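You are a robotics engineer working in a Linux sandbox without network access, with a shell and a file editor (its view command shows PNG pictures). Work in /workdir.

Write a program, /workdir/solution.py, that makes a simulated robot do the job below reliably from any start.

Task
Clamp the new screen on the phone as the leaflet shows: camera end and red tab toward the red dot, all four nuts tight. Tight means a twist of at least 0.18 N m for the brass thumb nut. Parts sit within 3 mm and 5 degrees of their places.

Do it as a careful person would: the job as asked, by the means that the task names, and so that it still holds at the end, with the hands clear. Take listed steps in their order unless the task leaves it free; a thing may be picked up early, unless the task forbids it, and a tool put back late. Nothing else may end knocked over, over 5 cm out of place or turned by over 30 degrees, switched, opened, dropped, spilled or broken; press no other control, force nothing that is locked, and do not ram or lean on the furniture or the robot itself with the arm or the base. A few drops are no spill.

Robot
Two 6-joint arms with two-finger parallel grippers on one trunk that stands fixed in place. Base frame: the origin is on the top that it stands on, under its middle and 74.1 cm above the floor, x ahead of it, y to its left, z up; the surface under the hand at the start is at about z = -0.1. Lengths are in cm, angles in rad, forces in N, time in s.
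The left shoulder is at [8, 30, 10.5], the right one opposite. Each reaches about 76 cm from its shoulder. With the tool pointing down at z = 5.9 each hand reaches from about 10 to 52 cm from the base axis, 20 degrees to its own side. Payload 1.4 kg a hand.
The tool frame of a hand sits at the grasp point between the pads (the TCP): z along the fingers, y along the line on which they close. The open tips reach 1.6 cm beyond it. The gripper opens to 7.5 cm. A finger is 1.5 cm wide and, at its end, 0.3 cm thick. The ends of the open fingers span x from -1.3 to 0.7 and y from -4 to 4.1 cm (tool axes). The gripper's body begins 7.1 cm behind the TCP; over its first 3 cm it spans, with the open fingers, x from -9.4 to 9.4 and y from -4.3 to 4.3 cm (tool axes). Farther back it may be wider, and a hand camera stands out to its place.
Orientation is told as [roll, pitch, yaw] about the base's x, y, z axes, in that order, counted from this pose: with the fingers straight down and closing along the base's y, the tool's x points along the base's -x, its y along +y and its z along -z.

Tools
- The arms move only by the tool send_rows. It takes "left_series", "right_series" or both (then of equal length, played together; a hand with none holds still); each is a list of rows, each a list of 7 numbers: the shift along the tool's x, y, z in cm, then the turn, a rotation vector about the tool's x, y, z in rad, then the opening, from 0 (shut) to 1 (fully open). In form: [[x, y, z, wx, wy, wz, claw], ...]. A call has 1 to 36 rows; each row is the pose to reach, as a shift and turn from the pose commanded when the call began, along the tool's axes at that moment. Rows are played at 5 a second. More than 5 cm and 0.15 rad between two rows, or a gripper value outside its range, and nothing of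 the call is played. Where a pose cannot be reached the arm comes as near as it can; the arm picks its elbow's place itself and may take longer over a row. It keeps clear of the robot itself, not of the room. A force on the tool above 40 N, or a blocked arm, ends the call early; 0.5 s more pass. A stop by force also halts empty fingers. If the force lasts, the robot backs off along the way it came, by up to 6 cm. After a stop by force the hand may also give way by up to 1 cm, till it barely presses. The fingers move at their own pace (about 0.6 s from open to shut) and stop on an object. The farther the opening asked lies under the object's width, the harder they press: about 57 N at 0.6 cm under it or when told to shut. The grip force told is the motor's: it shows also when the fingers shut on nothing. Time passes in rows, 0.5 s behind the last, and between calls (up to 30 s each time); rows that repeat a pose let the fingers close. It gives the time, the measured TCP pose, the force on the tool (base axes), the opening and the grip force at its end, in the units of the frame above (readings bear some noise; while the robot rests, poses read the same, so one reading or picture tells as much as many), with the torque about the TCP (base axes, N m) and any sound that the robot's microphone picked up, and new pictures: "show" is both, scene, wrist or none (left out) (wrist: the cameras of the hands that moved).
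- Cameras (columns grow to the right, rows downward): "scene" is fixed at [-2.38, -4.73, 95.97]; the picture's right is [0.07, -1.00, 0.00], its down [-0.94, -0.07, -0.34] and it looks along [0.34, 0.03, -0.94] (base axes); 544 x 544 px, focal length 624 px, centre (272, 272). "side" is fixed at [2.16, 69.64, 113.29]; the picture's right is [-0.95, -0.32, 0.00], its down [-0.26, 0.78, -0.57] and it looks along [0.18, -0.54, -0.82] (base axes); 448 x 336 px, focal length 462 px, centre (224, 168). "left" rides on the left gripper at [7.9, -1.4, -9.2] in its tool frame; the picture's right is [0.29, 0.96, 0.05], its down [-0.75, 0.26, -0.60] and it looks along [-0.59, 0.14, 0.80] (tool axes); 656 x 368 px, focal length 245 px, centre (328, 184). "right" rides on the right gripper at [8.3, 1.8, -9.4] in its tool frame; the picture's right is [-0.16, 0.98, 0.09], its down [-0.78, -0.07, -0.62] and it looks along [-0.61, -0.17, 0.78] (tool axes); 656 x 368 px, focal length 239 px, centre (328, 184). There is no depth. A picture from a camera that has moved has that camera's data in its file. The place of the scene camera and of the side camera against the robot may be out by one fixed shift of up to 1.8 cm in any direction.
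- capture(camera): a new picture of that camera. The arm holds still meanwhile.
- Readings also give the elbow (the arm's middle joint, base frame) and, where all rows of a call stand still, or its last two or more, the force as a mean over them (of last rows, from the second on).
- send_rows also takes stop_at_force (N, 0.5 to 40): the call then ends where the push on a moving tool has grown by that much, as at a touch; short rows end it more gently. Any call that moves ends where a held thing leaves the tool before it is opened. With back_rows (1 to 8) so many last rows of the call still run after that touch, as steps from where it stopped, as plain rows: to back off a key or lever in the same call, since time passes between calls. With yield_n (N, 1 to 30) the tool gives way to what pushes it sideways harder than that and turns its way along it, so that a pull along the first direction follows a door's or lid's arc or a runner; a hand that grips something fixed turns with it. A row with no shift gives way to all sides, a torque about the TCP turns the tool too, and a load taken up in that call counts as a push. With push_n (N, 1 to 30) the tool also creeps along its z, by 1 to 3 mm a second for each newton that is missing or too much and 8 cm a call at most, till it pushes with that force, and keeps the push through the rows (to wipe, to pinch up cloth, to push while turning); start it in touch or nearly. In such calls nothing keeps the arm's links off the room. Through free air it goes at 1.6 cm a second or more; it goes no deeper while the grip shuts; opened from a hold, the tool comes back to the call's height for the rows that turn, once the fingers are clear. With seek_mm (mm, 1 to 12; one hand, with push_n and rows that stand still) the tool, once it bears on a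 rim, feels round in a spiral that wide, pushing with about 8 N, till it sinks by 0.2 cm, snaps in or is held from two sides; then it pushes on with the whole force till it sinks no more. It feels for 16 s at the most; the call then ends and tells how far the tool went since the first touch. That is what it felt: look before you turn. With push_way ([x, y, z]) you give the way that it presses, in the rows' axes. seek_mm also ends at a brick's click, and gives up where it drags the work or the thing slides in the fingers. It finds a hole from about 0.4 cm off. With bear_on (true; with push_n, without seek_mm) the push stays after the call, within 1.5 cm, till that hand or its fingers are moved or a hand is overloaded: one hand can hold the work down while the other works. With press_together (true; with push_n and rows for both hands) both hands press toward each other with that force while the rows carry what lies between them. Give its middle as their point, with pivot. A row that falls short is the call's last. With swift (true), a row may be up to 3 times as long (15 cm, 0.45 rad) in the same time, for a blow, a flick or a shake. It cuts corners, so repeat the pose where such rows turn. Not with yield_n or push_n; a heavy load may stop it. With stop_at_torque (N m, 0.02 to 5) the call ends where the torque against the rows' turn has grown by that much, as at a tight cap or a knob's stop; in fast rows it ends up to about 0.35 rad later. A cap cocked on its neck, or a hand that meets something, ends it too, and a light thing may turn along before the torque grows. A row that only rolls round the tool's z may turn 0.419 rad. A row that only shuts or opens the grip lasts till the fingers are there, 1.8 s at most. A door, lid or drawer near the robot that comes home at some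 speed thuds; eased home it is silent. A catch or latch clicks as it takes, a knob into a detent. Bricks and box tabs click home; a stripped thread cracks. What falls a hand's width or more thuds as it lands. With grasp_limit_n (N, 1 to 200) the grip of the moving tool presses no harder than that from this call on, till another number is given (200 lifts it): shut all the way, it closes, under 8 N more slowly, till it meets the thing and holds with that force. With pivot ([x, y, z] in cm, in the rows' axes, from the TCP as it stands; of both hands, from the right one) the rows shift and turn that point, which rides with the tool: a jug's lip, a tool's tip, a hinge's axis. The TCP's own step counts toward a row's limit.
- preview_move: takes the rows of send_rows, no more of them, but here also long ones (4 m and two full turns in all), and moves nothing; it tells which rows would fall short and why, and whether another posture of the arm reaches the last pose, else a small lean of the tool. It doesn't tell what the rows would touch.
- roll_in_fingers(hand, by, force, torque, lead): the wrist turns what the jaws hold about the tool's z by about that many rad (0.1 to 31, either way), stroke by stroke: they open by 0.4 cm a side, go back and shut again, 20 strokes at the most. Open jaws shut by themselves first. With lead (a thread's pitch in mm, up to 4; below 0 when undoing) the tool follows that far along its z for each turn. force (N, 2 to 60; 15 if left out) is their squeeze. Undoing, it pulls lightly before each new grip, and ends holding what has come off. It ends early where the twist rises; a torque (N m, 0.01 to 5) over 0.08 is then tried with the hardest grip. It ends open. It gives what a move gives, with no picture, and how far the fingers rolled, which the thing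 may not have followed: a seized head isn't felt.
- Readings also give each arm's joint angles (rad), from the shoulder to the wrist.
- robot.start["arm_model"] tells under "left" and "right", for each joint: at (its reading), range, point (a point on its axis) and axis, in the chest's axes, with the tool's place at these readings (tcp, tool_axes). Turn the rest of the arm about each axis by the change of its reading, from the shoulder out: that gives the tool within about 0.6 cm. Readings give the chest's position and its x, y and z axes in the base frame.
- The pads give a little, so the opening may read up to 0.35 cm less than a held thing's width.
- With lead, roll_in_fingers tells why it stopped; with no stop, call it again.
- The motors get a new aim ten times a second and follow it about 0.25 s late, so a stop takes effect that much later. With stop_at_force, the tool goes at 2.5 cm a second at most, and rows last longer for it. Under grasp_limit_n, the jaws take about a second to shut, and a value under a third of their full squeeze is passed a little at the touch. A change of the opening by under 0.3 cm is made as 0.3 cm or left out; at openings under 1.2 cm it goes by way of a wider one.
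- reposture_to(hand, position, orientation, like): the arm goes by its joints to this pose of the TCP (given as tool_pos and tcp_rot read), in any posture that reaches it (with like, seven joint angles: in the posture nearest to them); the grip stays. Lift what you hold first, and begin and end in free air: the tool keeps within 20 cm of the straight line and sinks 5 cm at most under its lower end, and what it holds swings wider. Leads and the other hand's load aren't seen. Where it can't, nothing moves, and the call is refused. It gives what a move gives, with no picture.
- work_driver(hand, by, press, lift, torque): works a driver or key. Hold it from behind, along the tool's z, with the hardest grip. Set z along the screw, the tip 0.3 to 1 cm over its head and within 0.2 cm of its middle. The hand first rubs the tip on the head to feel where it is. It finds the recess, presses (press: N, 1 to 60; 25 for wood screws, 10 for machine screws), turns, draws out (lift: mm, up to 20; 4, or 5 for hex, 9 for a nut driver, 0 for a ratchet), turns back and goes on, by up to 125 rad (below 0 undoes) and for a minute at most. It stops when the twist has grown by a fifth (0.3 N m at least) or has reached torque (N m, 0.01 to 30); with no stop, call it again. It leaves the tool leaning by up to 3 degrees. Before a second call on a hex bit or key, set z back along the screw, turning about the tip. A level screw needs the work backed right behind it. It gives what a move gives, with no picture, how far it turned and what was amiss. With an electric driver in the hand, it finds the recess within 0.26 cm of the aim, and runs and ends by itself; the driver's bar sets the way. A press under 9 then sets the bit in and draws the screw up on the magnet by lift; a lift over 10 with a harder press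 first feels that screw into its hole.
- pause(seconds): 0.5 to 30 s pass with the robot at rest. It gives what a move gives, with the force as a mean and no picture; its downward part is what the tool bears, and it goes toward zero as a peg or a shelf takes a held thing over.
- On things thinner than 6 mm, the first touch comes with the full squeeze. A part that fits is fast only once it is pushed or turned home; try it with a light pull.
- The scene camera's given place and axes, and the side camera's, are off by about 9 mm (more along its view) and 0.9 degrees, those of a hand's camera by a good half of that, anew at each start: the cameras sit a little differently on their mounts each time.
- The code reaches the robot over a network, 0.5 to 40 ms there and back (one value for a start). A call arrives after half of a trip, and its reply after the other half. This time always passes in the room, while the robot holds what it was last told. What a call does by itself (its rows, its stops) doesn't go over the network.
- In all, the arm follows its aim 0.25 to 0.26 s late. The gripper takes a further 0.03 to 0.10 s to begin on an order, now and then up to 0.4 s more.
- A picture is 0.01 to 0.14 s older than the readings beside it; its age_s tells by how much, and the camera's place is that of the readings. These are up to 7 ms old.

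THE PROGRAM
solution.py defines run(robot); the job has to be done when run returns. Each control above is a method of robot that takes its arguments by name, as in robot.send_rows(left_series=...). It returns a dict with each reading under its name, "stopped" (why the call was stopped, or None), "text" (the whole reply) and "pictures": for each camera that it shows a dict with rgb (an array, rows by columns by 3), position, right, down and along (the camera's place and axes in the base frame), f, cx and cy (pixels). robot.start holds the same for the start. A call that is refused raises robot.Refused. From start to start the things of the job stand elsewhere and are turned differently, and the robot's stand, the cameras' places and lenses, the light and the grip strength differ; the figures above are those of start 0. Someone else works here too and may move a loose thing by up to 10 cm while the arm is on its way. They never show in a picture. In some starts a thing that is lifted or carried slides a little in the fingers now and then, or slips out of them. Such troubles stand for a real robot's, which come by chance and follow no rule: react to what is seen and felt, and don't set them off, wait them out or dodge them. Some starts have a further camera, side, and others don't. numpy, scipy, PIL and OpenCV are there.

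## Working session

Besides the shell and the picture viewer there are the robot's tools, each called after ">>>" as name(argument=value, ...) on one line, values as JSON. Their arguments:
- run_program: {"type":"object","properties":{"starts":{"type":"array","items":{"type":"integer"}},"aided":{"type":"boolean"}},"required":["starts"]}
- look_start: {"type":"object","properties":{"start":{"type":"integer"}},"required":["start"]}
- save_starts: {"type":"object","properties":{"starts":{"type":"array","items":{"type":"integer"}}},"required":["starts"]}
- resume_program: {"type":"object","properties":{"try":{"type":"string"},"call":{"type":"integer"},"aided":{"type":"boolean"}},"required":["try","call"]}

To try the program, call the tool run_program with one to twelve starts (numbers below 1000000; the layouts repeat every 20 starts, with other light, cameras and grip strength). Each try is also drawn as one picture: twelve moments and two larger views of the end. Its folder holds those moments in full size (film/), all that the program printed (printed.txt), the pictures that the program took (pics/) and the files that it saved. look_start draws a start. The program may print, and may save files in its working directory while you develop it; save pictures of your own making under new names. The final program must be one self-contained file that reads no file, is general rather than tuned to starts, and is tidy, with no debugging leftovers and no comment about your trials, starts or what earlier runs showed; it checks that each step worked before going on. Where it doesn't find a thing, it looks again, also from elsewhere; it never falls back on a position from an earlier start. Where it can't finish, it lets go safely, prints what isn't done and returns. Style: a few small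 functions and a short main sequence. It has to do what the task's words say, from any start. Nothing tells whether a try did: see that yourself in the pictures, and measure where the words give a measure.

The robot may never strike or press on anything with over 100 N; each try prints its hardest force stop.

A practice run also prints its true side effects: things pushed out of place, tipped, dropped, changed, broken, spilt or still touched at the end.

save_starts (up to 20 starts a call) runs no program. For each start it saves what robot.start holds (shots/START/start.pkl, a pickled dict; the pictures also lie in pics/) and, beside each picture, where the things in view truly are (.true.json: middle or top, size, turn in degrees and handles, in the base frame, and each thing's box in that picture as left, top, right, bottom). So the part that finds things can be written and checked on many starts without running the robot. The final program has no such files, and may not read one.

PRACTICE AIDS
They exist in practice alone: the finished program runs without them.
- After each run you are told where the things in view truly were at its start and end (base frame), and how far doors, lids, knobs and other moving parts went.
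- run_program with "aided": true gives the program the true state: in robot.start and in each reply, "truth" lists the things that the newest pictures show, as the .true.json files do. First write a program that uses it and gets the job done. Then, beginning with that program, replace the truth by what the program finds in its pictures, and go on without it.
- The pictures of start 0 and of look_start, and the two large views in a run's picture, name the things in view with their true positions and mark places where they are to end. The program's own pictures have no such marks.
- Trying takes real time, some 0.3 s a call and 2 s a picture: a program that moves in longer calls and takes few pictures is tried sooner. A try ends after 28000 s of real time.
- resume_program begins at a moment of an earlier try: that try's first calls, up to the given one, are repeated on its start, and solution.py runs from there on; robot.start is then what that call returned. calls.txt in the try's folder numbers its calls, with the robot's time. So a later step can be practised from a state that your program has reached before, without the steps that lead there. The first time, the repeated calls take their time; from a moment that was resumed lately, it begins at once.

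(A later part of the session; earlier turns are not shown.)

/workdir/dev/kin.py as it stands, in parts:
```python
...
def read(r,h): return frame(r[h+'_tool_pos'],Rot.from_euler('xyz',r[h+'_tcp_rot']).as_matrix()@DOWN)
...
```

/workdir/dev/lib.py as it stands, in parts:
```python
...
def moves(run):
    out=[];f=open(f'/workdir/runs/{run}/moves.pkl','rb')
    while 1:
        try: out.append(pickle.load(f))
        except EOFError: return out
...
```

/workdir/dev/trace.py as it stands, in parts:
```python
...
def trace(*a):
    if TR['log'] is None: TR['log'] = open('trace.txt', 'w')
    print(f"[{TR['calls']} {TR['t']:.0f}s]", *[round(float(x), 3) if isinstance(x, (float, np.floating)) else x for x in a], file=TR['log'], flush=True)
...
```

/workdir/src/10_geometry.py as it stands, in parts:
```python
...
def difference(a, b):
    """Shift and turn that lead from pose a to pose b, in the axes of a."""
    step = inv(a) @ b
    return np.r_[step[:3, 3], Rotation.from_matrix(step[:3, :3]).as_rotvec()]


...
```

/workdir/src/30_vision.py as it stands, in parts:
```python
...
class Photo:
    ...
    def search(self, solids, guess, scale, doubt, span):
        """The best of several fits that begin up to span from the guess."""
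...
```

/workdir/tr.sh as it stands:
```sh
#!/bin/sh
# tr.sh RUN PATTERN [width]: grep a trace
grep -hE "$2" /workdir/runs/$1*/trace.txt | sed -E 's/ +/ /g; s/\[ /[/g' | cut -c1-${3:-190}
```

```bash
cd /workdir && ./tr.sh 029_start56 'PLAN|sink|SEATED|TROUBLE|laid|see |held|sweep lying|bench' 170 | awk -F'[][ ]' '$2>=467' | cut -c1-175 | head -90
```

```text
[467 608s] SEATED sleeve 0.524 56 [0.48 0.07 -0.54] 0.007 [([22.4, 12.0, 1.9], 70.0, 0)]
[470 613s] sweep lying sleeve [(1.0, [34.5, 6.9]), (0.92, [14.4, 46.7]), (0.92, [42.4, 9.1]), (0.93, [42.4, 11.6]), (0.94, [19.3, -20.6]), (0.86, [12.4, 15.5]), (0.94, [2
[471 613s] PLAN lying sleeve 30.607 right -0.65 ([34.5, 6.9], 47, -1.9) ([25.4, 27.6], 61, -0.2) None
[473 618s] see lying sleeve 0.857 65 [0.22, 0.86] [-3.86 -0.03 -0.22 0.32 -5.17 109.42] [([34.7, 6.8, -0.1], 40.0, 90)]
[475 620s] see lying sleeve 0.728 59 [0.26, 0.73] [-0.82 -0.53 -1.64 0.14 5.23 -0.56] [([34.7, 6.8, -0.1], 40.0, 90)]
[478 624s] bench 1.409 1.222
[486 633s] held 0.103 5 [0.06 0.1 -0. -0.02 0.01 -0. ] 0.0 [([34.6, 7.3, -0.1], 32.0, 90)]
[486 633s] TROUBLE the lying sleeve is not held well
[490 638s] sweep lying sleeve [(1.0, [34.5, 7.4]), (0.93, [14.4, 46.7]), (0.92, [42.1, 9.1]), (0.93, [42.1, 11.8]), (0.95, [19.3, -20.6]), (0.87, [12.4, 15.5]), (0.94, [2
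[491 638s] PLAN lying sleeve 32.889 right 0.68 ([34.5, 7.4], 47, 1.1) ([43.0, -5.3], 44, -2.1) None
[493 646s] see lying sleeve 0.564 62 [0.22, 0.56] [-2.96 0.53 0.78 -0.07 3.44 136.19] [([34.6, 7.3, -0.1], 32.0, 90)]
[495 648s] see lying sleeve 0.5 59 [0.13, 0.5] [1.68 0.74 0.5 -0.08 11.18 4.31] [([34.6, 7.3, -0.1], 32.0, 90)]
[500 653s] bench 0.927 1.056
[508 661s] held 0.105 16 [-0.38 -0.43 0. 0.08 -0.39 -0.01] 0.0 [([34.8, 7.6, -0.1], 25.0, 90)]
[508 661s] TROUBLE the lying sleeve is not held well
[512 668s] sweep lying sleeve [(1.0, [34.5, 7.9]), (0.92, [42.4, 9.1]), (0.92, [14.4, 46.7]), (0.92, [42.1, 11.8]), (0.94, [19.3, -20.6]), (0.87, [12.4, 15.5]), (0.96, [3
[513 668s] PLAN lying sleeve 9.522 right -0.65 ([36.0, -12.8], 35, -1.6) ([40.7, -24.0], 35, -0.1) None
[515 672s] see lying sleeve 0.434 36 [0.43, 0.41] [-3.79 0.41 0.54 -5.28 4.01 -0.01] [([22.6, 2.2, 1.9], 135.0, 0)]
[515 672s] TROUBLE the lying sleeve lies on another face
[517 676s] PLAN sleeve 0.633 right 0 ([35.9, -12.4], 35, -0.1) ([31.5, 2.9], 42, -1.3) (5.029, 4.623, 0)
[519 680s] see sleeve 0.323 40 [0.14, 0.32] [-0.92 2.2 -0.62 -0.07 -1.37 41.72] [([22.6, 2.2, 1.9], 135.0, 0)]
[519 680s] TROUBLE the sleeve is not where it was
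[522 683s] sweep lying sleeve [(1.0, [34.5, 7.9]), (0.94, [14.4, 46.7]), (0.92, [42.4, 9.1]), (0.92, [42.1, 11.8]), (0.95, [19.3, -20.6]), (0.87, [12.4, 15.5]), (0.95, [2
[523 683s] PLAN lying sleeve 9.01 right -0.65 ([19.3, -20.6], 16, 0.5) ([28.7, -29.8], 23, 0.4) None
[525 689s] see lying sleeve 0.404 31 [0.07, 0.4] [1.61 -0.28 -0.08 0.07 1.99 64.58] [([22.6, 2.2, 1.9], 135.0, 0)]
[525 689s] TROUBLE the lying sleeve is not where it was
[528 693s] sweep lying sleeve [(1.0, [34.5, 7.9]), (0.93, [42.4, 9.3]), (0.93, [14.4, 46.7]), (0.92, [42.1, 11.8]), (0.95, [19.3, -20.6]), (0.86, [12.4, 15.5]), (0.96, [3
[529 693s] PLAN lying sleeve 9.285 right -0.65 ([27.9, -16.5], 26, -1.7) ([34.7, -27.0], 29, -0.1) None
[531 698s] see lying sleeve 0.445 37 [0.45, 0.42] [-3.17 0.39 0.46 -6.44 1.83 -0.01] [([22.6, 2.2, 1.9], 135.0, 0)]
[531 698s] TROUBLE the lying sleeve lies on another face
[533 701s] PLAN sleeve 0.501 right 0 ([27.8, -16.2], 26, -0.1) ([31.5, 2.9], 42, -1.3) (5.029, 4.623, 0)
[535 705s] see sleeve 0.413 38 [0.1, 0.41] [-2.9 4.57 0.58 -0.11 0.12 332.62] [([22.6, 2.2, 1.9], 135.0, 0)]
[535 705s] TROUBLE the sleeve is not where it was
[538 708s] sweep lying sleeve [(1.0, [34.5, 7.9]), (0.92, [42.4, 9.1]), (0.91, [14.4, 46.7]), (0.93, [42.1, 11.8]), (0.94, [19.3, -20.6]), (0.86, [12.4, 15.5]), (0.94, [2
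[539 708s] PLAN lying sleeve 10.304 left 0.68 ([41.9, 11.7], 40, -1.3) ([36.6, 26.4], 31, 1.1) None
[541 715s] see lying sleeve 0.37 51 [0.26, 0.37] [-28.12 4.6 7.34 0.5 4.28 196.23] [([34.8, 7.6, -0.1], 25.0, 90)]
[541 715s] TROUBLE the lying sleeve is not where it was
[544 722s] sweep lying sleeve [(1.0, [34.5, 7.9]), (0.93, [42.4, 9.1]), (0.92, [14.4, 46.7]), (0.92, [42.1, 11.8]), (0.95, [19.3, -20.6]), (0.86, [12.4, 15.5]), (0.96, [3
[545 722s] PLAN lying sleeve 12.278 left 0.68 ([42.2, 9.0], 42, -1.2) ([36.6, 26.4], 31, 1.1) None
[547 729s] see lying sleeve 0.261 48 [0.21, 0.26] [3.24 13.16 5.76 -0.43 -0.4 198.21] [([34.8, 7.6, -0.1], 25.0, 90)]
[547 729s] TROUBLE the lying sleeve is not where it was
[550 735s] sweep lying sleeve [(1.0, [34.5, 7.9]), (0.92, [42.4, 9.1]), (0.93, [14.4, 46.7]), (0.92, [42.1, 11.8]), (0.95, [19.3, -20.6]), (0.86, [12.4, 15.5]), (0.96, [3
[551 735s] PLAN lying sleeve 8.418 left -0.65 ([14.4, 46.7], 19, 0.3) ([25.6, 39.4], 22, 0.2) None
[553 739s] see lying sleeve 0.707 66 [0.71, 0.3] [-1.61 10.8 -4.58 27.64 -2.98 0.04] [([22.4, 12.0, 1.9], 70.0, 0)]
[553 739s] TROUBLE the lying sleeve lies on another face
[555 742s] PLAN sleeve 0.592 left 0 ([13.3, 46.7], 18, -0.2) ([31.5, 2.9], 37, -1.5) (5.029, 4.623, 0)
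[557 745s] see sleeve 0.443 52 [0.44, 0.26] [0.66 0.53 -0.2 16.21 4.99 -0. ] [([22.4, 12.0, 1.9], 70.0, 0)]
[559 747s] see sleeve 0.501 54 [0.5, 0.36] [0.21 -0.04 -0.16 17.7 3.14 -0. ] [([22.4, 12.0, 1.9], 70.0, 0)]
[563 752s] bench 0.663 0.169
[571 760s] held 0.1 6 [-0.08 -0.67 -0. 0.18 -0.17 -0. ] 1.434 [([22.4, 12.0, 1.9], 70.0, 0)]
[574 771s] held 0.114 9 [0.71 0.82 0. -0.1 0.14 0. ] 1.434 [([34.8, 7.6, -0.1], 25.0, 90)]
[576 772s] held 0.098 7 [0.21 0.46 0. -0.34 0.14 -0. ] 1.435 [([34.8, 7.6, -0.1], 25.0, 90)]
[583 780s] sink 2.732 2.516
[585 781s] held 0.119 10 [0.04 0.11 0. 0. -0.07 0. ] 1.435 [([34.8, 7.6, -0.1], 25.0, 90)]
[587 782s] held 0.085 8 [0.04 0.11 0. -0.03 -0.04 -0. ] 1.435 [([34.8, 7.6, -0.1], 25.0, 90)]
[592 787s] sink 2.726 2.516
[594 788s] held 0.115 9 [-0.08 -0.06 -0. 0.02 -0.02 0. ] 1.435 [([34.8, 7.6, -0.1], 25.0, 90)]
[596 790s] held 0.042 8 [-0.08 -0.01 0. -0.13 0.12 -0. ] 1.435 [([34.8, 7.6, -0.1], 25.0, 90)]
[606 800s] sink 2.71 2.516
[608 801s] held 0.14 10 [-0.08 0.07 -0. -0.11 -0.01 0. ] 1.435 [([34.8, 7.6, -0.1], 25.0, 90)]
[610 802s] held 0.083 6 [-0.1 -0.01 -0. -0.06 0.03 0. ] 1.435 [([34.8, 7.6, -0.1], 25.0, 90)]
[618 810s] sink 2.709 2.516
[619 812s] TROUBLE the sleeve does not go in
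[625 824s] laid 0.625
[629 828s] PLAN sleeve 0.602 left 0 ([13.2, 46.7], 18, -0.2) ([31.6, 2.8], 37, 1.3) (5.029, 4.623, 0)
[631 831s] see sleeve 0.451 52 [0.45, 0.31] [3.79 0.44 -5.01 13.03 6.64 -0. ] [([22.4, 12.0, 1.9], 70.0, 0)]
[633 833s] see sleeve 0.452 51 [0.45, 0.46] [0.93 0.04 -1.75 16.94 6.08 -0. ] [([22.4, 12.0, 1.9], 70.0, 0)]
[637 838s] bench 0.681 0.132
[645 846s] held 0.007 3 [-0.33 -0.33 -0. 0.26 -0.26 0. ] 1.435 [([22.4, 12.0, 1.9], 70.0, 0)]
[647 852s] held 0.166 11 [-0.66 0.24 -0. -0.2 -0.29 -0. ] 1.435 [([34.8, 7.6, -0.1], 25.0, 90)]
[649 854s] held 0.149 12 [-0.13 -0.01 -0. -0.09 -0.03 -0. ] 1.435 [([34.8, 7.6, -0.1], 25.0, 90)]
[656 861s] sink 2.619 2.516
[658 862s] held 0.118 9 [-0.51 -0.04 -0. 0.01 -0.41 0. ] 1.435 [([34.8, 7.6, -0.1], 25.0, 90)]
[660 863s] held 0.158 11 [0.04 0.02 -0. -0.14 -0.24 -0. ] 1.435 [([34.8, 7.6, -0.1], 25.0, 90)]
[665 869s] sink 2.59 2.516
[667 870s] held 0.11 8 [0.02 0.01 0. -0.01 -0.07 0. ] 1.435 [([34.8, 7.6, -0.1], 25.0, 90)]
[669 871s] held 0.117 10 [0. 0.02 0. -0.01 -0.09 0. ] 1.435 [([34.8, 7.6, -0.1], 25.0, 90)]
[675 877s] sink 2.584 2.516
[677 878s] held 0.119 10 [0.08 0. 0. -0.02 -0.02 -0. ] 1.435 [([34.8, 7.6, -0.1], 25.0, 90)]
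[679 880s] held 0.183 15 [0.07 -0.05 0. -0.07 -0.22 -0. ] 1.435 [([34.8, 7.6, -0.1], 25.0, 90)]
[685 886s] sink 2.561 2.516
[686 887s] TROUBLE the sleeve does not go in
[691 897s] laid 0.708
[695 901s] PLAN sleeve 0.613 left 0 ([13.4, 47.0], 19, -0.2) ([31.5, 2.8], 37, 1.7) (5.029, 4.623, 0)
[697 904s] see sleeve 0.479 53 [0.48, 0.37] [6.29 0.58 -4.78 7.34 5.84 0. ] [([22.4, 12.0, 1.9], 70.0, 0)]
[699 907s] see sleeve 0.421 51 [0.42, 0.47] [1.37 0.16 -2.06 17.63 5.96 0. ] [([22.4, 12.0, 1.9], 70.0, 0)]
[703 912s] bench 0.704 0.156
[711 919s] held 0.042 5 [-0.07 -0.71 -0. 0.01 -0.21 -0. ] 1.455 [([22.4, 12.0, 1.9], 70.0, 0)]
[713 925s] held 0.129 10 [-1.56 -0.37 -0. 0.09 -0.83 -0. ] 1.455 [([34.8, 7.6, -0.1], 25.0, 90)]
[715 926s] held 0.027 7 [-0.28 0.07 -0. -0.04 -0.22 0. ] 1.455 [([34.8, 7.6, -0.1], 25.0, 90)]
```

```bash
cd /workdir && cat > dev/sleeves.py <<'E'
import re,sys,glob
for run in sorted(sum((glob.glob(f'runs/{p}*') for p in sys.argv[1:]),[])):
    out=[];kind=None;s=[]
    for l in open(run+'/trace.txt'):
        if 'PLAN' in l: kind=l.split('PLAN ')[1].split()[0];s=[];side='L' if 'left' in l else 'R'
        if kind!='sleeve': continue
        if ' sink ' in l: s.append('%.1f'%float(l.split()[-2]))
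        if 'SEATED' in l:
            v=[float(x) for x in re.search(r'\d \[(.*?)\]',l).group(1).split()]
            out.append(side+'/'.join(s)+('HANG(%.1f)'%((v[0]**2+v[1]**2)**.5) if v[2]>12 else 'ok'))
    print(run[5:],' '.join(out))
E
python3 dev/sleeves.py 026 027 028 029; for s in 54 55 58 59 60 44 49; do echo == $s $(grep -m1 -o 'survey \[.*' runs/029_start$s/trace.txt | grep -o '\] [01]\.[0-9]* \[') $(./tr.sh 029_start$s 'NUT|TWISTS|TROUBLE the .* arm|screw_down' 60 | grep -B1 -E 'TWISTS|TROUBLE' | grep -v '^--' | awk '{printf "%s %s; ", $3,$4}' | cut -c1-260); done
```

```text
026_start0 R0.6/0.6/0.6/0.6/0.6ok R-0.2ok R0.8/0.8/-0.2ok R0.8/-0.1ok
026_start13 
026_start4 R-0.6ok L0.8/0.9/-0.1ok R0.0ok L0.0ok
026_start9 R1.0/1.0/-0.1ok L1.1/1.1/1.1/1.1/1.1ok L-0.3ok L1.1/1.1/1.1/-0.1ok
027_start41 L1.1/1.1/1.1/1.1/1.1/1.1/1.1/1.1/1.1HANG(0.9) R1.0/1.0/1.0/0.9/-0.0ok L1.1/1.0/1.1/1.0/1.0/1.0/1.0/1.0/1.0HANG(0.6)
027_start42 R1.1/1.1/1.1/1.1/1.1/1.1/1.1/1.1/1.1HANG(1.0) L3.2/1.3/1.2/1.3/1.3/1.2/1.2/1.2/1.2/1.3HANG(0.5)
027_start43 R3.3/1.5/1.5/1.5/1.5/-0.1ok L1.2/1.2/-0.0ok R-0.2ok R1.2/-0.2ok
027_start45 R1.0/1.0/0.9/1.0/1.0/-0.1ok R0.8/0.0ok R1.0/1.0/-0.1ok L2.9/1.2/1.2/1.2/1.2/1.1/1.2/1.2/1.1/1.2ok
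027_start46 R-0.3ok R1.1/1.1/1.1/-0.5ok R-0.3ok L2.8/2.7/0.8/0.8/0.8/0.8/0.8/0.8/0.8/0.8/0.8ok
027_start47 R1.1/1.1/0.0ok L-0.3ok L1.1/1.1/0.1ok R-0.2ok
027_start48 R0.8/0.7/0.7/0.7/-0.0ok L0.8/0.8/0.8/0.0ok R0.6/0.6/0.6/0.6/0.6/0.6/0.6/0.6/0.7HANG(1.1) R0.7/0.7/0.7/0.7/0.6/0.7/0.7/0.6/0.7ok R0.7/0.7/0.7/0.7/0.7/0.7/0.7/0.7/0.7HANG(0.3) L2.6/0.8/0.8/0.8/-0.5ok
027_start50 R-0.3ok R-0.2ok R1.0/1.1/1.0/1.0/-0.1ok R1.1/-0.3ok
027_start51 R1.2/-0.4ok R1.1/1.1/1.1/-0.1ok R1.0/1.1/1.0/-0.0ok R1.1/-0.1ok
027_start52 L0.1ok L1.0/1.0/0.1ok R2.7/-0.1ok R1.0/1.0/1.0/0.9/1.0/1.0/1.0/1.0/1.0ok
027_start53 R-0.1ok R0.7/-0.5ok R0.7/-0.5ok R-0.1ok
027_start57 R-0.1ok R1.0/-0.1ok R1.0/1.0/1.0/1.0/1.0/1.0/0.0ok R1.0/-0.0ok
028_start62 L-0.1ok L1.3ok R-0.2ok R-0.3ok L-0.0ok
028_start63 R1.2ok R1.2ok L1.2HANG(1.3) L-0.1ok R1.3ok
028_start65 R0.9ok R-0.1ok L2.9/1.2ok
028_start67 L1.0ok R-0.0ok R0.0ok
028_start68 R-0.0ok R0.7ok R0.9HANG(1.9) R-0.1ok
028_start71 R1.0ok R1.4ok
029_start44 R0.6ok L0.7ok R0.6ok L0.7HANG(1.4) L-0.2ok
029_start49 L1.3ok R-0.2ok L1.1HANG(1.0) L1.0ok L0.0ok
029_start54 R-0.2ok R0.8HANG(1.3) R-0.2ok R-0.2ok R0.9ok
029_start55 R2.6/2.6/2.6/0.9ok L0.9ok R2.8/1.1ok R0.8HANG(2.1) L0.8ok
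029_start56 L0.8HANG(1.0) L-0.1ok R0.9HANG(0.9) L0.1ok R0.9HANG(1.2) L0.8ok L2.6/1.3HANG(2.0)
029_start58 R1.0ok R-0.1ok L0.9ok L-0.0ok
029_start59 R-0.2ok L-0.1ok R1.0ok L-0.2ok
029_start60 R-0.0ok R0.7ok R-0.3ok R0.8ok
== 54 ] 0.958 [ TROUBLE the; TROUBLE the; NUT 3.657; TWISTS 16; NUT 3.64; TWISTS 5; NUT 3.63; TWISTS 2; NUT 1.956; TWISTS 12; NUT -0.53; TWISTS 3; NUT -0.526; TWISTS 5; NUT -0.521; TWISTS 2; NUT -0.654; TWISTS 2;
== 55 ] 0.946 [ TROUBLE the; NUT -1.494; TWISTS 29; NUT -1.442; TWISTS 30; NUT -1.442; TWISTS 31; NUT -0.555; TWISTS 24; NUT -5.599; TWISTS 5; NUT -5.573; TWISTS 2; NUT -5.552; TWISTS 2; NUT -3.595; TWISTS 2;
== 58 ] 1.02 [ TROUBLE the; NUT 2.278; TWISTS 13; NUT 2.287; TWISTS 13; NUT -1.844; TWISTS 2; NUT 2.979; TWISTS 16; NUT -1.799; TWISTS 2; NUT -1.787; TWISTS 2; NUT -5.933; TWISTS 2; NUT -1.12; TWISTS 4;
== 59 ] 1.016 [ NUT 7.414; TROUBLE the; NUT 3.394; TWISTS 3; NUT 9.369; TROUBLE the; NUT 5.09; TWISTS 5; NUT 6.257; TWISTS 5; NUT 7.43; TROUBLE the; NUT 3.408; TWISTS 2; NUT -0.626; TWISTS 3; NUT 0.804; TWISTS 6; NUT 2.116; TWISTS 6; NUT -0.742; TWISTS 2;
== 60 ] 0.921 [ NUT 2.006; TWISTS 18; NUT 2.007; TWISTS 19; NUT 2.028; TWISTS 19; NUT 2.024; TWISTS 18; NUT -2.146; TWISTS 2; NUT -2.137; TWISTS 2; NUT -2.141; TWISTS 2; NUT -2.15; TWISTS 2;
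== 44 ] 0.924 [ TROUBLE the; NUT -3.075; TWISTS 15; NUT -6.29; TWISTS 7; NUT -6.149; TWISTS 9; NUT -2.629; TWISTS 24; NUT -6.123; TWISTS 3; NUT -10.416; TWISTS 2; NUT -10.249; TWISTS 3; NUT -6.077; TWISTS 2;
== 49 ] 1.063 [ NUT 9.501; TROUBLE the; NUT 5.516; TWISTS 5; NUT 7.208; TWISTS 3; NUT 8.406; TROUBLE the; NUT 4.271; TWISTS 2; NUT 9.607; TROUBLE the; NUT 5.597; TWISTS 2; NUT 1.564; TWISTS 2; NUT 3.005; TWISTS 2; NUT 0.933; TWISTS 3; NUT 1.572; TWISTS 2;
```

```bash
cd /workdir && cat > /tmp/t4.py <<'E'
exec(open('/workdir/dev/lib.py').read())
for run in sorted(glob.glob('runs/029*')+glob.glob('runs/028*')):
    M={m[0]:m for m in moves(run[5:])};kind=None
    for l in open(run+'/trace.txt'):
        if 'PLAN' in l: kind=l.split('PLAN ')[1].split()[0]
        if kind!='sleeve': continue
        if ' sink ' in l: n=int(l[1:].split()[0]);g=float(l.split()[-2])
        if 'SEATED' in l and g>.4:
            v=[float(x) for x in re.search(r'\d \[(.*?)\]',l).group(1).split()]
            P=M[n][6][0]
            D=np.array([difference(P,M[k][6][0])[:3]*10 for k in range(n+1,n+7)])
            print(run[5:],n,'HANG' if v[2]>12 else 'ok  ','y',D[:,1].round(1),'x',D[:,0].round(1),'z',D[:,2].round(0))
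E
python3 /tmp/t4.py; ./tr.sh 029_start56 'mv|sink' 150 | awk -F'[][ ]' '$2>=160 && $2<=173'
```

```text
028_start62 262 ok   y [ 1.   3.9 -3.1  3.1 -3.  -3.9] x [ 0.7 -0.3 -0.1 -0.6  0.9 -0. ] z [ 7.  0.  2. -1.  3. -1.]
028_start63 176 ok   y [ 1.   3.7 -3.9  4.7 -4.3  1.2] x [ 0.7  0.9 -0.6  2.5  0.1  2.3] z [4. 2. 0. 2. 1. 2.]
028_start63 249 ok   y [ 0.   4.  -5.   6.6 -4.5  0.4] x [-0.5 -0.  -1.1  0.5 -0.1  1.1] z [ 3.  5. -1.  3. -1.  4.]
028_start63 302 HANG y [ 0.1  3.9 -3.2  4.1 -4.6 -2.1] x [-0.1  0.2 -0.3 -1.  -1.5 -0.3] z [3. 1. 2. 1. 2. 2.]
028_start63 409 ok   y [-0.4  4.1 -6.1  6.  -5.1  0.7] x [-0.5  0.2 -0.9  1.1 -0.6  0.7] z [ 2.  5. -3.  5. -3.  3.]
028_start65 174 ok   y [ 1.3  4.  -3.7  4.6 -5.1 -3.1] x [-0.3  0.6  0.9 -0.4 -0.   0.5] z [5. 3. 2. 3. 3. 2.]
028_start65 316 ok   y [-0.8  4.9 -7.   4.4 -5.4 -3.3] x [ 0.3 -0.1  1.1 -0.9 -0.5 -0.5] z [4. 2. 1. 2. 0. 2.]
028_start67 236 ok   y [-0.3  4.3 -4.4  3.8 -6.7 -2.1] x [-0.6 -1.3  0.3 -0.1  0.8  0.1] z [5. 1. 4. 0. 4. 1.]
028_start68 234 ok   y [ 0.7  4.7 -5.   6.1 -5.6 -0. ] x [ 0.4  0.6 -0.   1.3 -1.5  0.7] z [ 6.  3.  0.  3. -0.  4.]
028_start68 281 HANG y [-0.5  4.4 -4.5  4.1 -4.4 -0.2] x [ 0.6  1.3 -0.3  1.4 -0.1  0.9] z [3. 3. 1. 4. 1. 5.]
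028_start71 176 ok   y [-2.   3.4 -4.   4.1 -5.1 -4.2] x [ 0.3 -0.5  0.  -0.8 -0.2 -0.3] z [ 8.  3.  0.  2. -0.  4.]
028_start71 218 ok   y [ 1.4  3.8 -2.   3.2 -2.1 -3.3] x [-0.7 -0.1 -0.1  0.6  0.7  0.4] z [ 6. -1.  3. -1.  3. -1.]
029_start44 188 ok   y [ 2.   5.3 -6.5  4.9 -6.9 -1.8] x [-0.2 -1.4 -0.4 -0.8  0.2 -0.2] z [ 2. -0.  5.  1.  4.  1.]
029_start44 228 ok   y [ 3.3  4.7 -2.7  4.3 -3.3 -3.3] x [ 1.4  1.5  0.5  1.1 -0.6 -1.1] z [ 8. -1.  3.  0.  3. -1.]
029_start44 340 ok   y [-0.1  4.7 -5.2  6.4 -5.5 -2. ] x [-1.6 -1.7  0.1 -2.4  0.4 -1.7] z [ 1. -1.  6. -1.  6.  4.]
029_start44 380 HANG y [-0.9  3.7 -3.1  2.4 -3.9 -4.2] x [-0.3 -0.5 -1.4  0.3 -0.2  0.1] z [ 5.  3. -3.  3. -2.  4.]
029_start49 169 ok   y [-1.4  3.3 -5.1  2.3 -4.4 -3.6] x [-0.  -0.3  0.2 -0.3  0.3  0.1] z [ 6.  3.  0.  3. -0.  4.]
029_start49 252 HANG y [ 0.7  2.  -1.   4.1 -2.6 -2.2] x [ 0.1  0.3  0.5  0.8 -0.2 -0.3] z [ 3. -0.  2.  0.  4.  1.]
029_start49 290 ok   y [ 0.7  1.8 -4.7  1.5 -4.3 -4.9] x [0.  0.2 0.5 0.9 0.1 0.9] z [ 0.  4.  1.  3. -1.  4.]
029_start54 180 HANG y [-0.6  3.9 -4.5  3.5 -4.7 -1.7] x [-1.1 -0.3  1.1 -0.2  0.1 -1.7] z [4. 1. 2. 1. 3. 1.]
029_start54 307 ok   y [ 0.5  4.6 -4.4  6.2 -3.5  1.1] x [ 0.5  0.7 -0.1 -0.  -0.7  0.3] z [6. 6. 1. 4. 1. 6.]
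029_start55 186 ok   y [-0.6  4.1 -4.8  1.6 -3.4 -1.5] x [-0.1  0.7  0.8  0.6  0.7 -0.8] z [11.  2. -1.  2. -2.  3.]
029_start55 224 ok   y [-0.5  5.6 -5.8  3.1 -6.  -3.7] x [-0.2 -0.6  0.4 -0.9  0.1 -0.3] z [6. 2. 0. 2. 1. 3.]
029_start55 277 ok   y [-0.6  4.2 -4.2  3.4 -4.2 -3.7] x [ 0.1  0.3  1.5 -0.8  0.9  1.7] z [3. 2. 1. 1. 2. 1.]
029_start55 322 HANG y [-1.9  3.9 -4.   4.2 -3.7 -2.8] x [-0.8 -2.1  0.7  0.9  2.4 -1. ] z [ 5. -1.  3. -1.  5.  2.]
029_start55 365 ok   y [-1.3  5.5 -6.1  4.1 -6.  -2.5] x [ 0.6 -0.7  1.1 -1.7  0.6 -0.6] z [5. 1. 2. 1. 2. 2.]
029_start56 166 HANG y [ 1.   3.1 -3.6  3.8 -2.6  0.3] x [-0.3  0.3 -0.6  1.7 -0.1  0. ] z [6. 1. 3. 0. 2. 2.]
029_start56 244 HANG y [ 0.3  4.1 -4.5  3.9 -4.4 -2.3] x [-0.2 -0.   1.6  0.1  1.4  0.8] z [4. 0. 2. 0. 2. 1.]
029_start56 329 HANG y [-1.   4.2 -4.6  4.6 -4.4  0.1] x [-0.3  0.4 -0.6  0.3 -0.5  0.4] z [ 2.  5. -1.  4. -0.  5.]
029_start56 459 ok   y [ 0.8  1.1 -3.4  4.5 -1.7 -3.4] x [-0.8 -0.9  1.2  1.   1.2 -0.4] z [ 7. -0.  3. -0.  3.  0.]
029_start56 812 HANG y [ 0.4  4.5 -4.3  4.  -4.2 -1.8] x [-2.  -2.9  0.9 -1.6 -0.1 -1.1] z [2. 0. 3. 0. 4. 1.]
029_start58 157 ok   y [ 0.1  4.8 -6.5  5.3 -6.3  0.2] x [ 0.1 -1.2  1.7 -1.4  1.7 -0.6] z [ 3. -1.  4. -1.  5. -2.]
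029_start58 235 ok   y [-0.4  3.8 -3.8  4.4 -2.4 -2.5] x [ 0.   0.7  0.8  1.2  0.1 -0.4] z [ 5. -1.  3. -2.  3. -0.]
029_start59 256 ok   y [ 0.3  4.6 -4.2  4.8 -6.  -1.6] x [-0.2 -1.3  0.6 -1.   1.7  0.3] z [ 5. -1.  5. -1.  4. -0.]
029_start60 177 ok   y [ 0.   5.1 -5.4  4.1 -5.9  0.1] x [-0.1 -0.9  0.5 -0.7  0.5 -0.5] z [3. 1. 3. 0. 2. 0.]
029_start60 257 ok   y [ 0.1  5.7 -7.4  5.8 -6.7 -0.9] x [-1.1 -2.1  0.4 -1.8  0.6  0.1] z [ 4. -2.  7. -3.  7. -2.]
[160 234s] mv l [30.87 12.82 7.46] lag [-9 20 10 -11 11 -12] F [-1.5, -0.6, 1.8] w 1.32 26.0 
[161 235s] mv l [30.87 12.76 7.1 ] lag [-10 -17 14 -13 13 15] F [3.9, -2.4, 1.7] w 1.32 26.8 
[162 236s] mv l [30.89 12.84 6.86] lag [-10 -18 21 -21 10 16] F [3.6, -2.1, 0.8] w 1.32 25.9 
[163 237s] mv l [30.87 12.82 6.34] lag [-10 18 13 -10 -11 15] F [0.4, -1.7, 2.0] w 1.32 25.8 
[164 238s] mv l [30.84 12.78 6.1 ] lag [-11 22 15 -13 -12 14] F [0.0, -0.6, 2.1] w 1.32 26.0 
[165 239s] mv l [30.86 12.8 6.01] lag [-10 28 20 -21 -9 -10] F [-1.1, -0.2, 4.5] w 1.32 26.5 
[166 240s] mv l [30.82 12.82 6.01] lag [-9 35 28 -35 14 -12] F [-0.9, -0.4, 7.5] w 1.32 25.9 
[166 240s] sink 0.781 2.5
[167 241s] mv l [30.77 12.89 5.45] lag [-6 1 2 -1 8 -8] F [0.2, 0.1, 0.1] w 2.31 0.0 
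[168 242s] mv l [30.57 13. 5.93] lag [-12 -27 21 11 -13 -15] F [2.9, -2.0, 0.9] w 2.31 0.0 
[169 243s] mv l [31.13 12.6 5.74] lag [9 19 -25 20 -16 14] F [-4.6, 3.0, -2.1] w 2.31 0.0 
[170 244s] mv l [30.42 12.96 5.95] lag [-13 -26 20 17 -14 -15] F [5.6, -4.3, 0.5] w 2.32 0.6 
[171 246s] mv l [31.02 12.64 5.78] lag [10 15 -20 16 11 12] F [-2.1, 2.5, -1.5] w 2.31 0.0 
[172 247s] mv l [30.8 12.82 5.79] lag [-6 -30 17 -19 10 -11] F [4.4, -2.4, 0.7] w 2.31 0.0 
[173 248s] mv l [30.7 12.88 9.25] lag [1 -26 -20 17 0 1] F [0.3, 1.0, -3.3] w 2.31 0.1 
```

```bash
cd /workdir && ./tr.sh 029_start60 'PLAN|TROUBLE|laid|see |held|bench|down' 170 | awk -F'[][ ]' '$2>=325 && $2<=500' | cut -c1-165; echo; ./tr.sh 029_start44 'PLAN|TROUBLE|laid|see |held|bench|down|THREAD|DIP' 170 | awk -F'[][ ]' '$2>=500 && $2<=660' | cut -c1-165
```

```text
[329 408s] PLAN nut 16.297 right 0.68 ([61.4, -14.9], 57, 0.9) ([34.0, -30.0], 28, 0.0) None
[331 437s] see nut 0.857 65 [0.86, 0.45, 0.32] [-23.85 -18.74 2.36 -2.73 -1.16 -0. ] [([61.8, -15.3, 0.5], 41.0, 0)]
[333 439s] see nut 0.872 64 [0.87, 0.29, 0.23] [-0.08 -4.91 3.04 -3.08 -0.65 -0. ] [([61.8, -15.3, 0.5], 41.0, 0)]
[336 443s] bench 1.018 1.558
[341 448s] down [0.71 0.55 1.8 -4.82 -1.29 -6.87]
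[344 451s] held 0.02 7 [0.05 0.11 0. -0.13 0.03 -0. ] 0.0 [([62.2, -15.0, 0.5], 39.0, 0)]
[344 451s] TROUBLE the nut is not held well
[347 457s] PLAN nut 1.187 right 0 ([36.3, -11.0], 36, -0.2) ([18.3, 4.1], 36, 1.8) (5.029, -4.623, 3.56)
[349 461s] see nut 0.825 61 [0.82, 0.46, 0.4] [-9.2 -4.62 0.11 -0.3 1.55 0. ] [([36.5, -11.2, 0.5], 141.0, 0)]
[351 463s] see nut 0.941 67 [0.94, 0.44, 0.48] [-0.33 -1.21 -0.86 3.28 3.98 0. ] [([36.5, -11.2, 0.5], 141.0, 0)]
[357 469s] bench -0.174 -0.248
[362 473s] down [3.03 -0.61 0.02 1.72 12.31 -1.82]
[365 476s] held 0.778 40 [0.67 -0.11 0. 0.15 -0.1 0. ] 2.246 [([36.1, -11.3, 2.7], 138.0, 0)]
[367 482s] held 0.877 40 [0.13 -0.06 0. -0. -0.56 -0. ] 2.246 [([18.9, 3.8, 6.9], -71.0, 1)]
[369 484s] held 0.91 42 [0.07 0.04 0. -0.06 -0.52 0. ] 2.245 [([18.9, 4.4, 6.2], -71.0, 0)]
[388 510s] PLAN nut 20.522 right 0.68 ([61.9, -14.5], 58, 0.5) ([13.0, -3.0], 28, -0.1) None
[390 542s] see nut 0.848 62 [0.85, 0.4, 0.31] [-17.05 -9.63 -3.57 -0.07 3.49 0. ] [([62.2, -15.0, 0.5], 39.0, 0)]
[392 544s] see nut 0.863 63 [0.86, 0.33, 0.33] [-1.42 0.1 -0.43 0.15 3.32 -0. ] [([62.2, -15.0, 0.5], 39.0, 0)]
[395 548s] bench 0.867 0.466
[400 552s] down [2.32 -0.24 2.45 0.93 2.47 2.08]
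[403 556s] held 0.0 1 [0.07 -0.06 0. 0.07 0.1 -0. ] 0.0 [([62.2, -15.0, 0.5], 39.0, 0)]
[403 556s] TROUBLE the nut is not held well
[407 561s] PLAN nut 7.287 right 0 ([44.5, -13.6], 42, -0.0) ([37.0, -6.0], 39, 0.1) None
[409 566s] see nut 0.794 61 [0.79, 0.49, 0.4] [-11.35 -7.27 -0.81 1.34 1.83 -0. ] [([44.7, -13.9, 0.5], 37.0, 0)]
[411 568s] see nut 0.869 64 [0.87, 0.41, 0.48] [-0.52 -1.16 -1.58 2.54 3.45 -0. ] [([44.7, -13.9, 0.5], 37.0, 0)]
[417 574s] bench -0.17 -0.408
[421 577s] down [1.05 -0.02 0.96 2.75 6.03 1.44]
[424 580s] held 0.928 45 [0.83 -0. 0. 0.02 0.12 0. ] 2.344 [([44.7, -13.9, 3.1], 37.0, 1)]
[429 587s] laid -0.294
[434 594s] PLAN nut 21.673 right 0.68 ([61.9, -14.5], 58, 0.9) ([13.0, -3.0], 28, -0.1) None
[436 623s] see nut 0.914 66 [0.91, 0.48, 0.34] [-21.15 -15.21 0.91 -2.76 -0.05 0. ] [([62.2, -15.0, 0.5], 39.0, 0)]
[438 626s] see nut 0.86 62 [0.86, 0.32, 0.22] [-4.22 -5.74 1.76 0.62 -1.32 0. ] [([62.2, -15.0, 0.5], 39.0, 0)]
[441 630s] bench 0.809 1.076
[446 635s] down [-3.62 -2.64 -6.76 13.95 -4.28 -3.89]
[449 638s] held 0.0 0 [0. 0. 0. 0. 0. -0.] 0.0 [([62.2, -15.0, 0.5], 39.0, 0)]
[449 638s] TROUBLE the nut is not held well
[452 643s] PLAN nut 2.311 left 0 ([37.3, -5.1], 47, 1.2) ([24.5, 11.0], 26, 1.8) (-5.029, -4.623, 3.56)
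[454 649s] see nut 0.81 59 [0.81, 0.41, 0.43] [-6.83 -7.43 1.64 3.44 -2.89 0. ] [([37.5, -5.3, 0.5], 60.0, 0)]
[456 651s] see nut 0.894 64 [0.89, 0.38, 0.46] [-0.43 0.39 -0.21 0.06 2.87 0. ] [([37.5, -5.3, 0.5], 60.0, 0)]
[461 656s] bench -0.054 0.089
[465 659s] down [0.74 -0.66 -1.05 8.04 2.21 -6.22]
[468 662s] held 0.929 45 [-0.33 -0.04 0. 0.05 -0.01 0. ] 2.377 [([37.5, -5.2, 3.8], 60.0, 0)]
[470 665s] held 0.869 43 [0.09 0.1 0. -0.08 0.41 0. ] 2.377 [([24.6, 11.3, 7.5], 94.0, 0)]
[472 666s] held 0.833 42 [-0.02 -0.07 0. 0.11 0.19 -0. ] 2.377 [([24.6, 11.3, 6.4], 94.0, 1)]
[483 689s] PLAN nut 22.423 right 0.68 ([61.9, -14.5], 58, 0.1) ([13.0, -3.0], 28, -0.1) None
[485 716s] see nut 0.909 66 [0.91, 0.63, 0.33] [-13.08 -14.92 -2.64 -0.73 5.6 0. ] [([62.2, -15.0, 0.5], 39.0, 0)]
[487 718s] see nut 0.894 64 [0.89, 0.28, 0.3] [-1.14 -0.96 -0.72 -1.27 6.76 -0. ] [([62.2, -15.0, 0.5], 39.0, 0)]
[494 726s] bench -0.25 -0.586
[499 729s] down [3.36 1.53 -0.98 -5.05 11.51 -1.82]

[500 611s] PLAN nut 3.209 right 0 ([29.6, -16.0], 27, -0.1) ([12.1, 9.9], 40, 1.0) (5.029, 4.623, 3.56)
[502 616s] see nut 0.836 63 [0.84, 0.42, 0.45] [-16.57 -5.07 -1.44 1.29 -0.19 0. ] [([30.2, -16.6, -0.2], -91.0, 0)]
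[504 618s] see nut 0.896 66 [0.9, 0.44, 0.47] [-0.83 -1.3 -1.9 1.33 4.68 0. ] [([30.2, -16.6, -0.2], -91.0, 0)]
[510 624s] bench -0.224 -0.557
[513 626s] down [1.39 -0.64 -0.4 1.28 0.12 -0.49]
[516 629s] held 0.916 41 [1.03 -0.01 0. 0.05 0.27 -0. ] 2.287 [([30.1, -16.7, 2.3], -90.0, 1)]
[518 634s] held 0.787 34 [0.12 -0.01 0. -0.05 -0.12 -0. ] 2.287 [([12.9, 9.6, 7.3], 27.0, 1)]
[520 636s] held 0.781 35 [-0. -0.01 0. 0.02 -0.23 -0. ] 2.287 [([12.9, 9.9, 5.6], 27.0, 0)]
[529 644s] DIP [1.22 -0.38 -0.78 -27.46 -3.34 -145.71]
[533 652s] THREAD -1.692 5.454 2.11
[534 657s] TROUBLE the nut does not go in
[542 668s] laid -0.288
[546 674s] PLAN nut 1.313 left 0 ([26.5, -4.5], 40, -0.1) ([24.1, 13.3], 25, 1.8) (-5.029, -4.623, 3.56)
[548 681s] see nut 0.836 61 [0.84, 0.45, 0.43] [6.58 -8.37 3.8 1.03 -2.99 -0. ] [([27.2, -4.9, -0.2], 44.0, 0)]
[550 683s] see nut 0.917 67 [0.92, 0.39, 0.48] [-0.91 0.5 0.25 0.09 -0.02 -0. ] [([27.2, -4.9, -0.2], 44.0, 0)]
[555 688s] bench -0.195 0.21
[560 691s] down [1.01 0.4 -0.12 0.87 1.38 1.59]
[563 694s] held 0.913 41 [0.23 0.12 0. -0.09 -0.36 -0. ] 2.287 [([27.1, -4.8, 2.1], 45.0, 1)]
[565 700s] held 0.825 39 [0.1 -0.02 0. 0.04 -0.54 -0. ] 2.287 [([24.7, 13.4, 6.9], 173.0, 0)]
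[567 701s] held 0.872 40 [0.03 -0.04 0. 0.01 -0.47 -0. ] 2.288 [([24.9, 13.3, 5.8], 173.0, 2)]
[576 710s] DIP [0.7 -0.21 -2.23 -9.16 -2.69 -18.68]
[580 720s] THREAD -0.184 -0.672 2.11
[584 723s] PLAN nut 4.647 left 0 ([29.5, -16.1], 52, 1.9) ([15.7, 17.4], 16, 1.9) (5.029, -4.623, 3.56)
[587 734s] see nut 0.878 63 [0.88, 0.43, 0.4] [-13.62 -1.98 3.08 0.4 -5.99 0. ] [([30.1, -16.7, -0.2], -89.0, 0)]
[589 737s] see nut 0.864 64 [0.86, 0.47, 0.47] [-0.39 0.39 0.95 -1.91 0.11 -0. ] [([30.1, -16.7, -0.2], -89.0, 0)]
[594 743s] bench 0.44 0.843
[599 748s] down [1.06 -0.97 -2.28 -8.46 -2.65 6.35]
[602 751s] held 0.0 0 [-0.01 0.02 -0. -0.01 -0. -0. ] 0.0 [([30.8, -17.2, -0.2], -72.0, 0)]
[602 751s] TROUBLE the nut is not held well
[605 758s] PLAN nut 3.631 left 0 ([33.2, -11.0], 49, -1.4) ([15.7, 17.4], 16, 1.9) (5.029, -4.623, 3.56)
[608 770s] see nut 0.943 68 [0.94, 0.37, 0.49] [11.96 4.08 4.95 1.63 -5.57 -0. ] [([33.8, -11.7, -0.2], 31.0, 0)]
[610 772s] see nut 0.867 64 [0.87, 0.49, 0.47] [-0.59 -0.7 -0.22 -1.46 0.82 -0. ] [([33.8, -11.7, -0.2], 31.0, 0)]
[613 776s] bench 1.056 1.529
[618 780s] down [1. -2.4 -4.11 2.77 0.41 -4.44]
[621 783s] held 0.089 6 [-0.06 -0.04 -0. -0.01 -0.02 0. ] 0.076 [([34.3, -12.1, -0.2], 23.0, 0)]
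[621 783s] TROUBLE the nut is not held well
[625 795s] PLAN nut 6.904 right 0 ([30.2, -16.5], 28, -0.1) ([11.9, 9.8], 40, 0.4) (5.029, 4.623, 3.56)
[627 799s] see nut 0.848 64 [0.85, 0.41, 0.47] [-17.61 -7.62 -2.69 -0.86 -0.22 -0. ] [([30.8, -17.2, -0.2], -72.0, 0)]
[629 801s] see nut 0.943 68 [0.94, 0.64, 0.49] [-1.14 0.18 -1.55 -0.25 5.71 -0. ] [([30.8, -17.2, -0.2], -72.0, 0)]
[635 808s] bench -0.207 -0.63
[638 810s] down [0.36 0.8 0.09 2.08 -5.07 -2.39]
[641 812s] held 0.869 41 [0.73 -0.06 0. -0.01 0.06 -0. ] 2.397 [([30.6, -17.4, 2.3], -73.0, 1)]
[643 816s] held 0.801 36 [0.09 -0.01 0. -0.07 -0.15 0. ] 2.397 [([12.4, 9.6, 7.5], 7.0, 0)]
[645 818s] held 0.746 34 [0.02 -0.13 0. -0.08 -0.26 0. ] 2.397 [([12.6, 9.9, 6.3], 8.0, 1)]
[649 823s] DIP [0.63 -0.09 -1.07 13.65 -2.99 51.14]
[653 830s] THREAD -1.604 -0.311 2.07
[657 832s] PLAN nut 3.783 left 0 ([33.6, -11.5], 50, -1.8) ([15.7, 17.4], 16, 1.9) (5.029, -4.623, 3.56)
```

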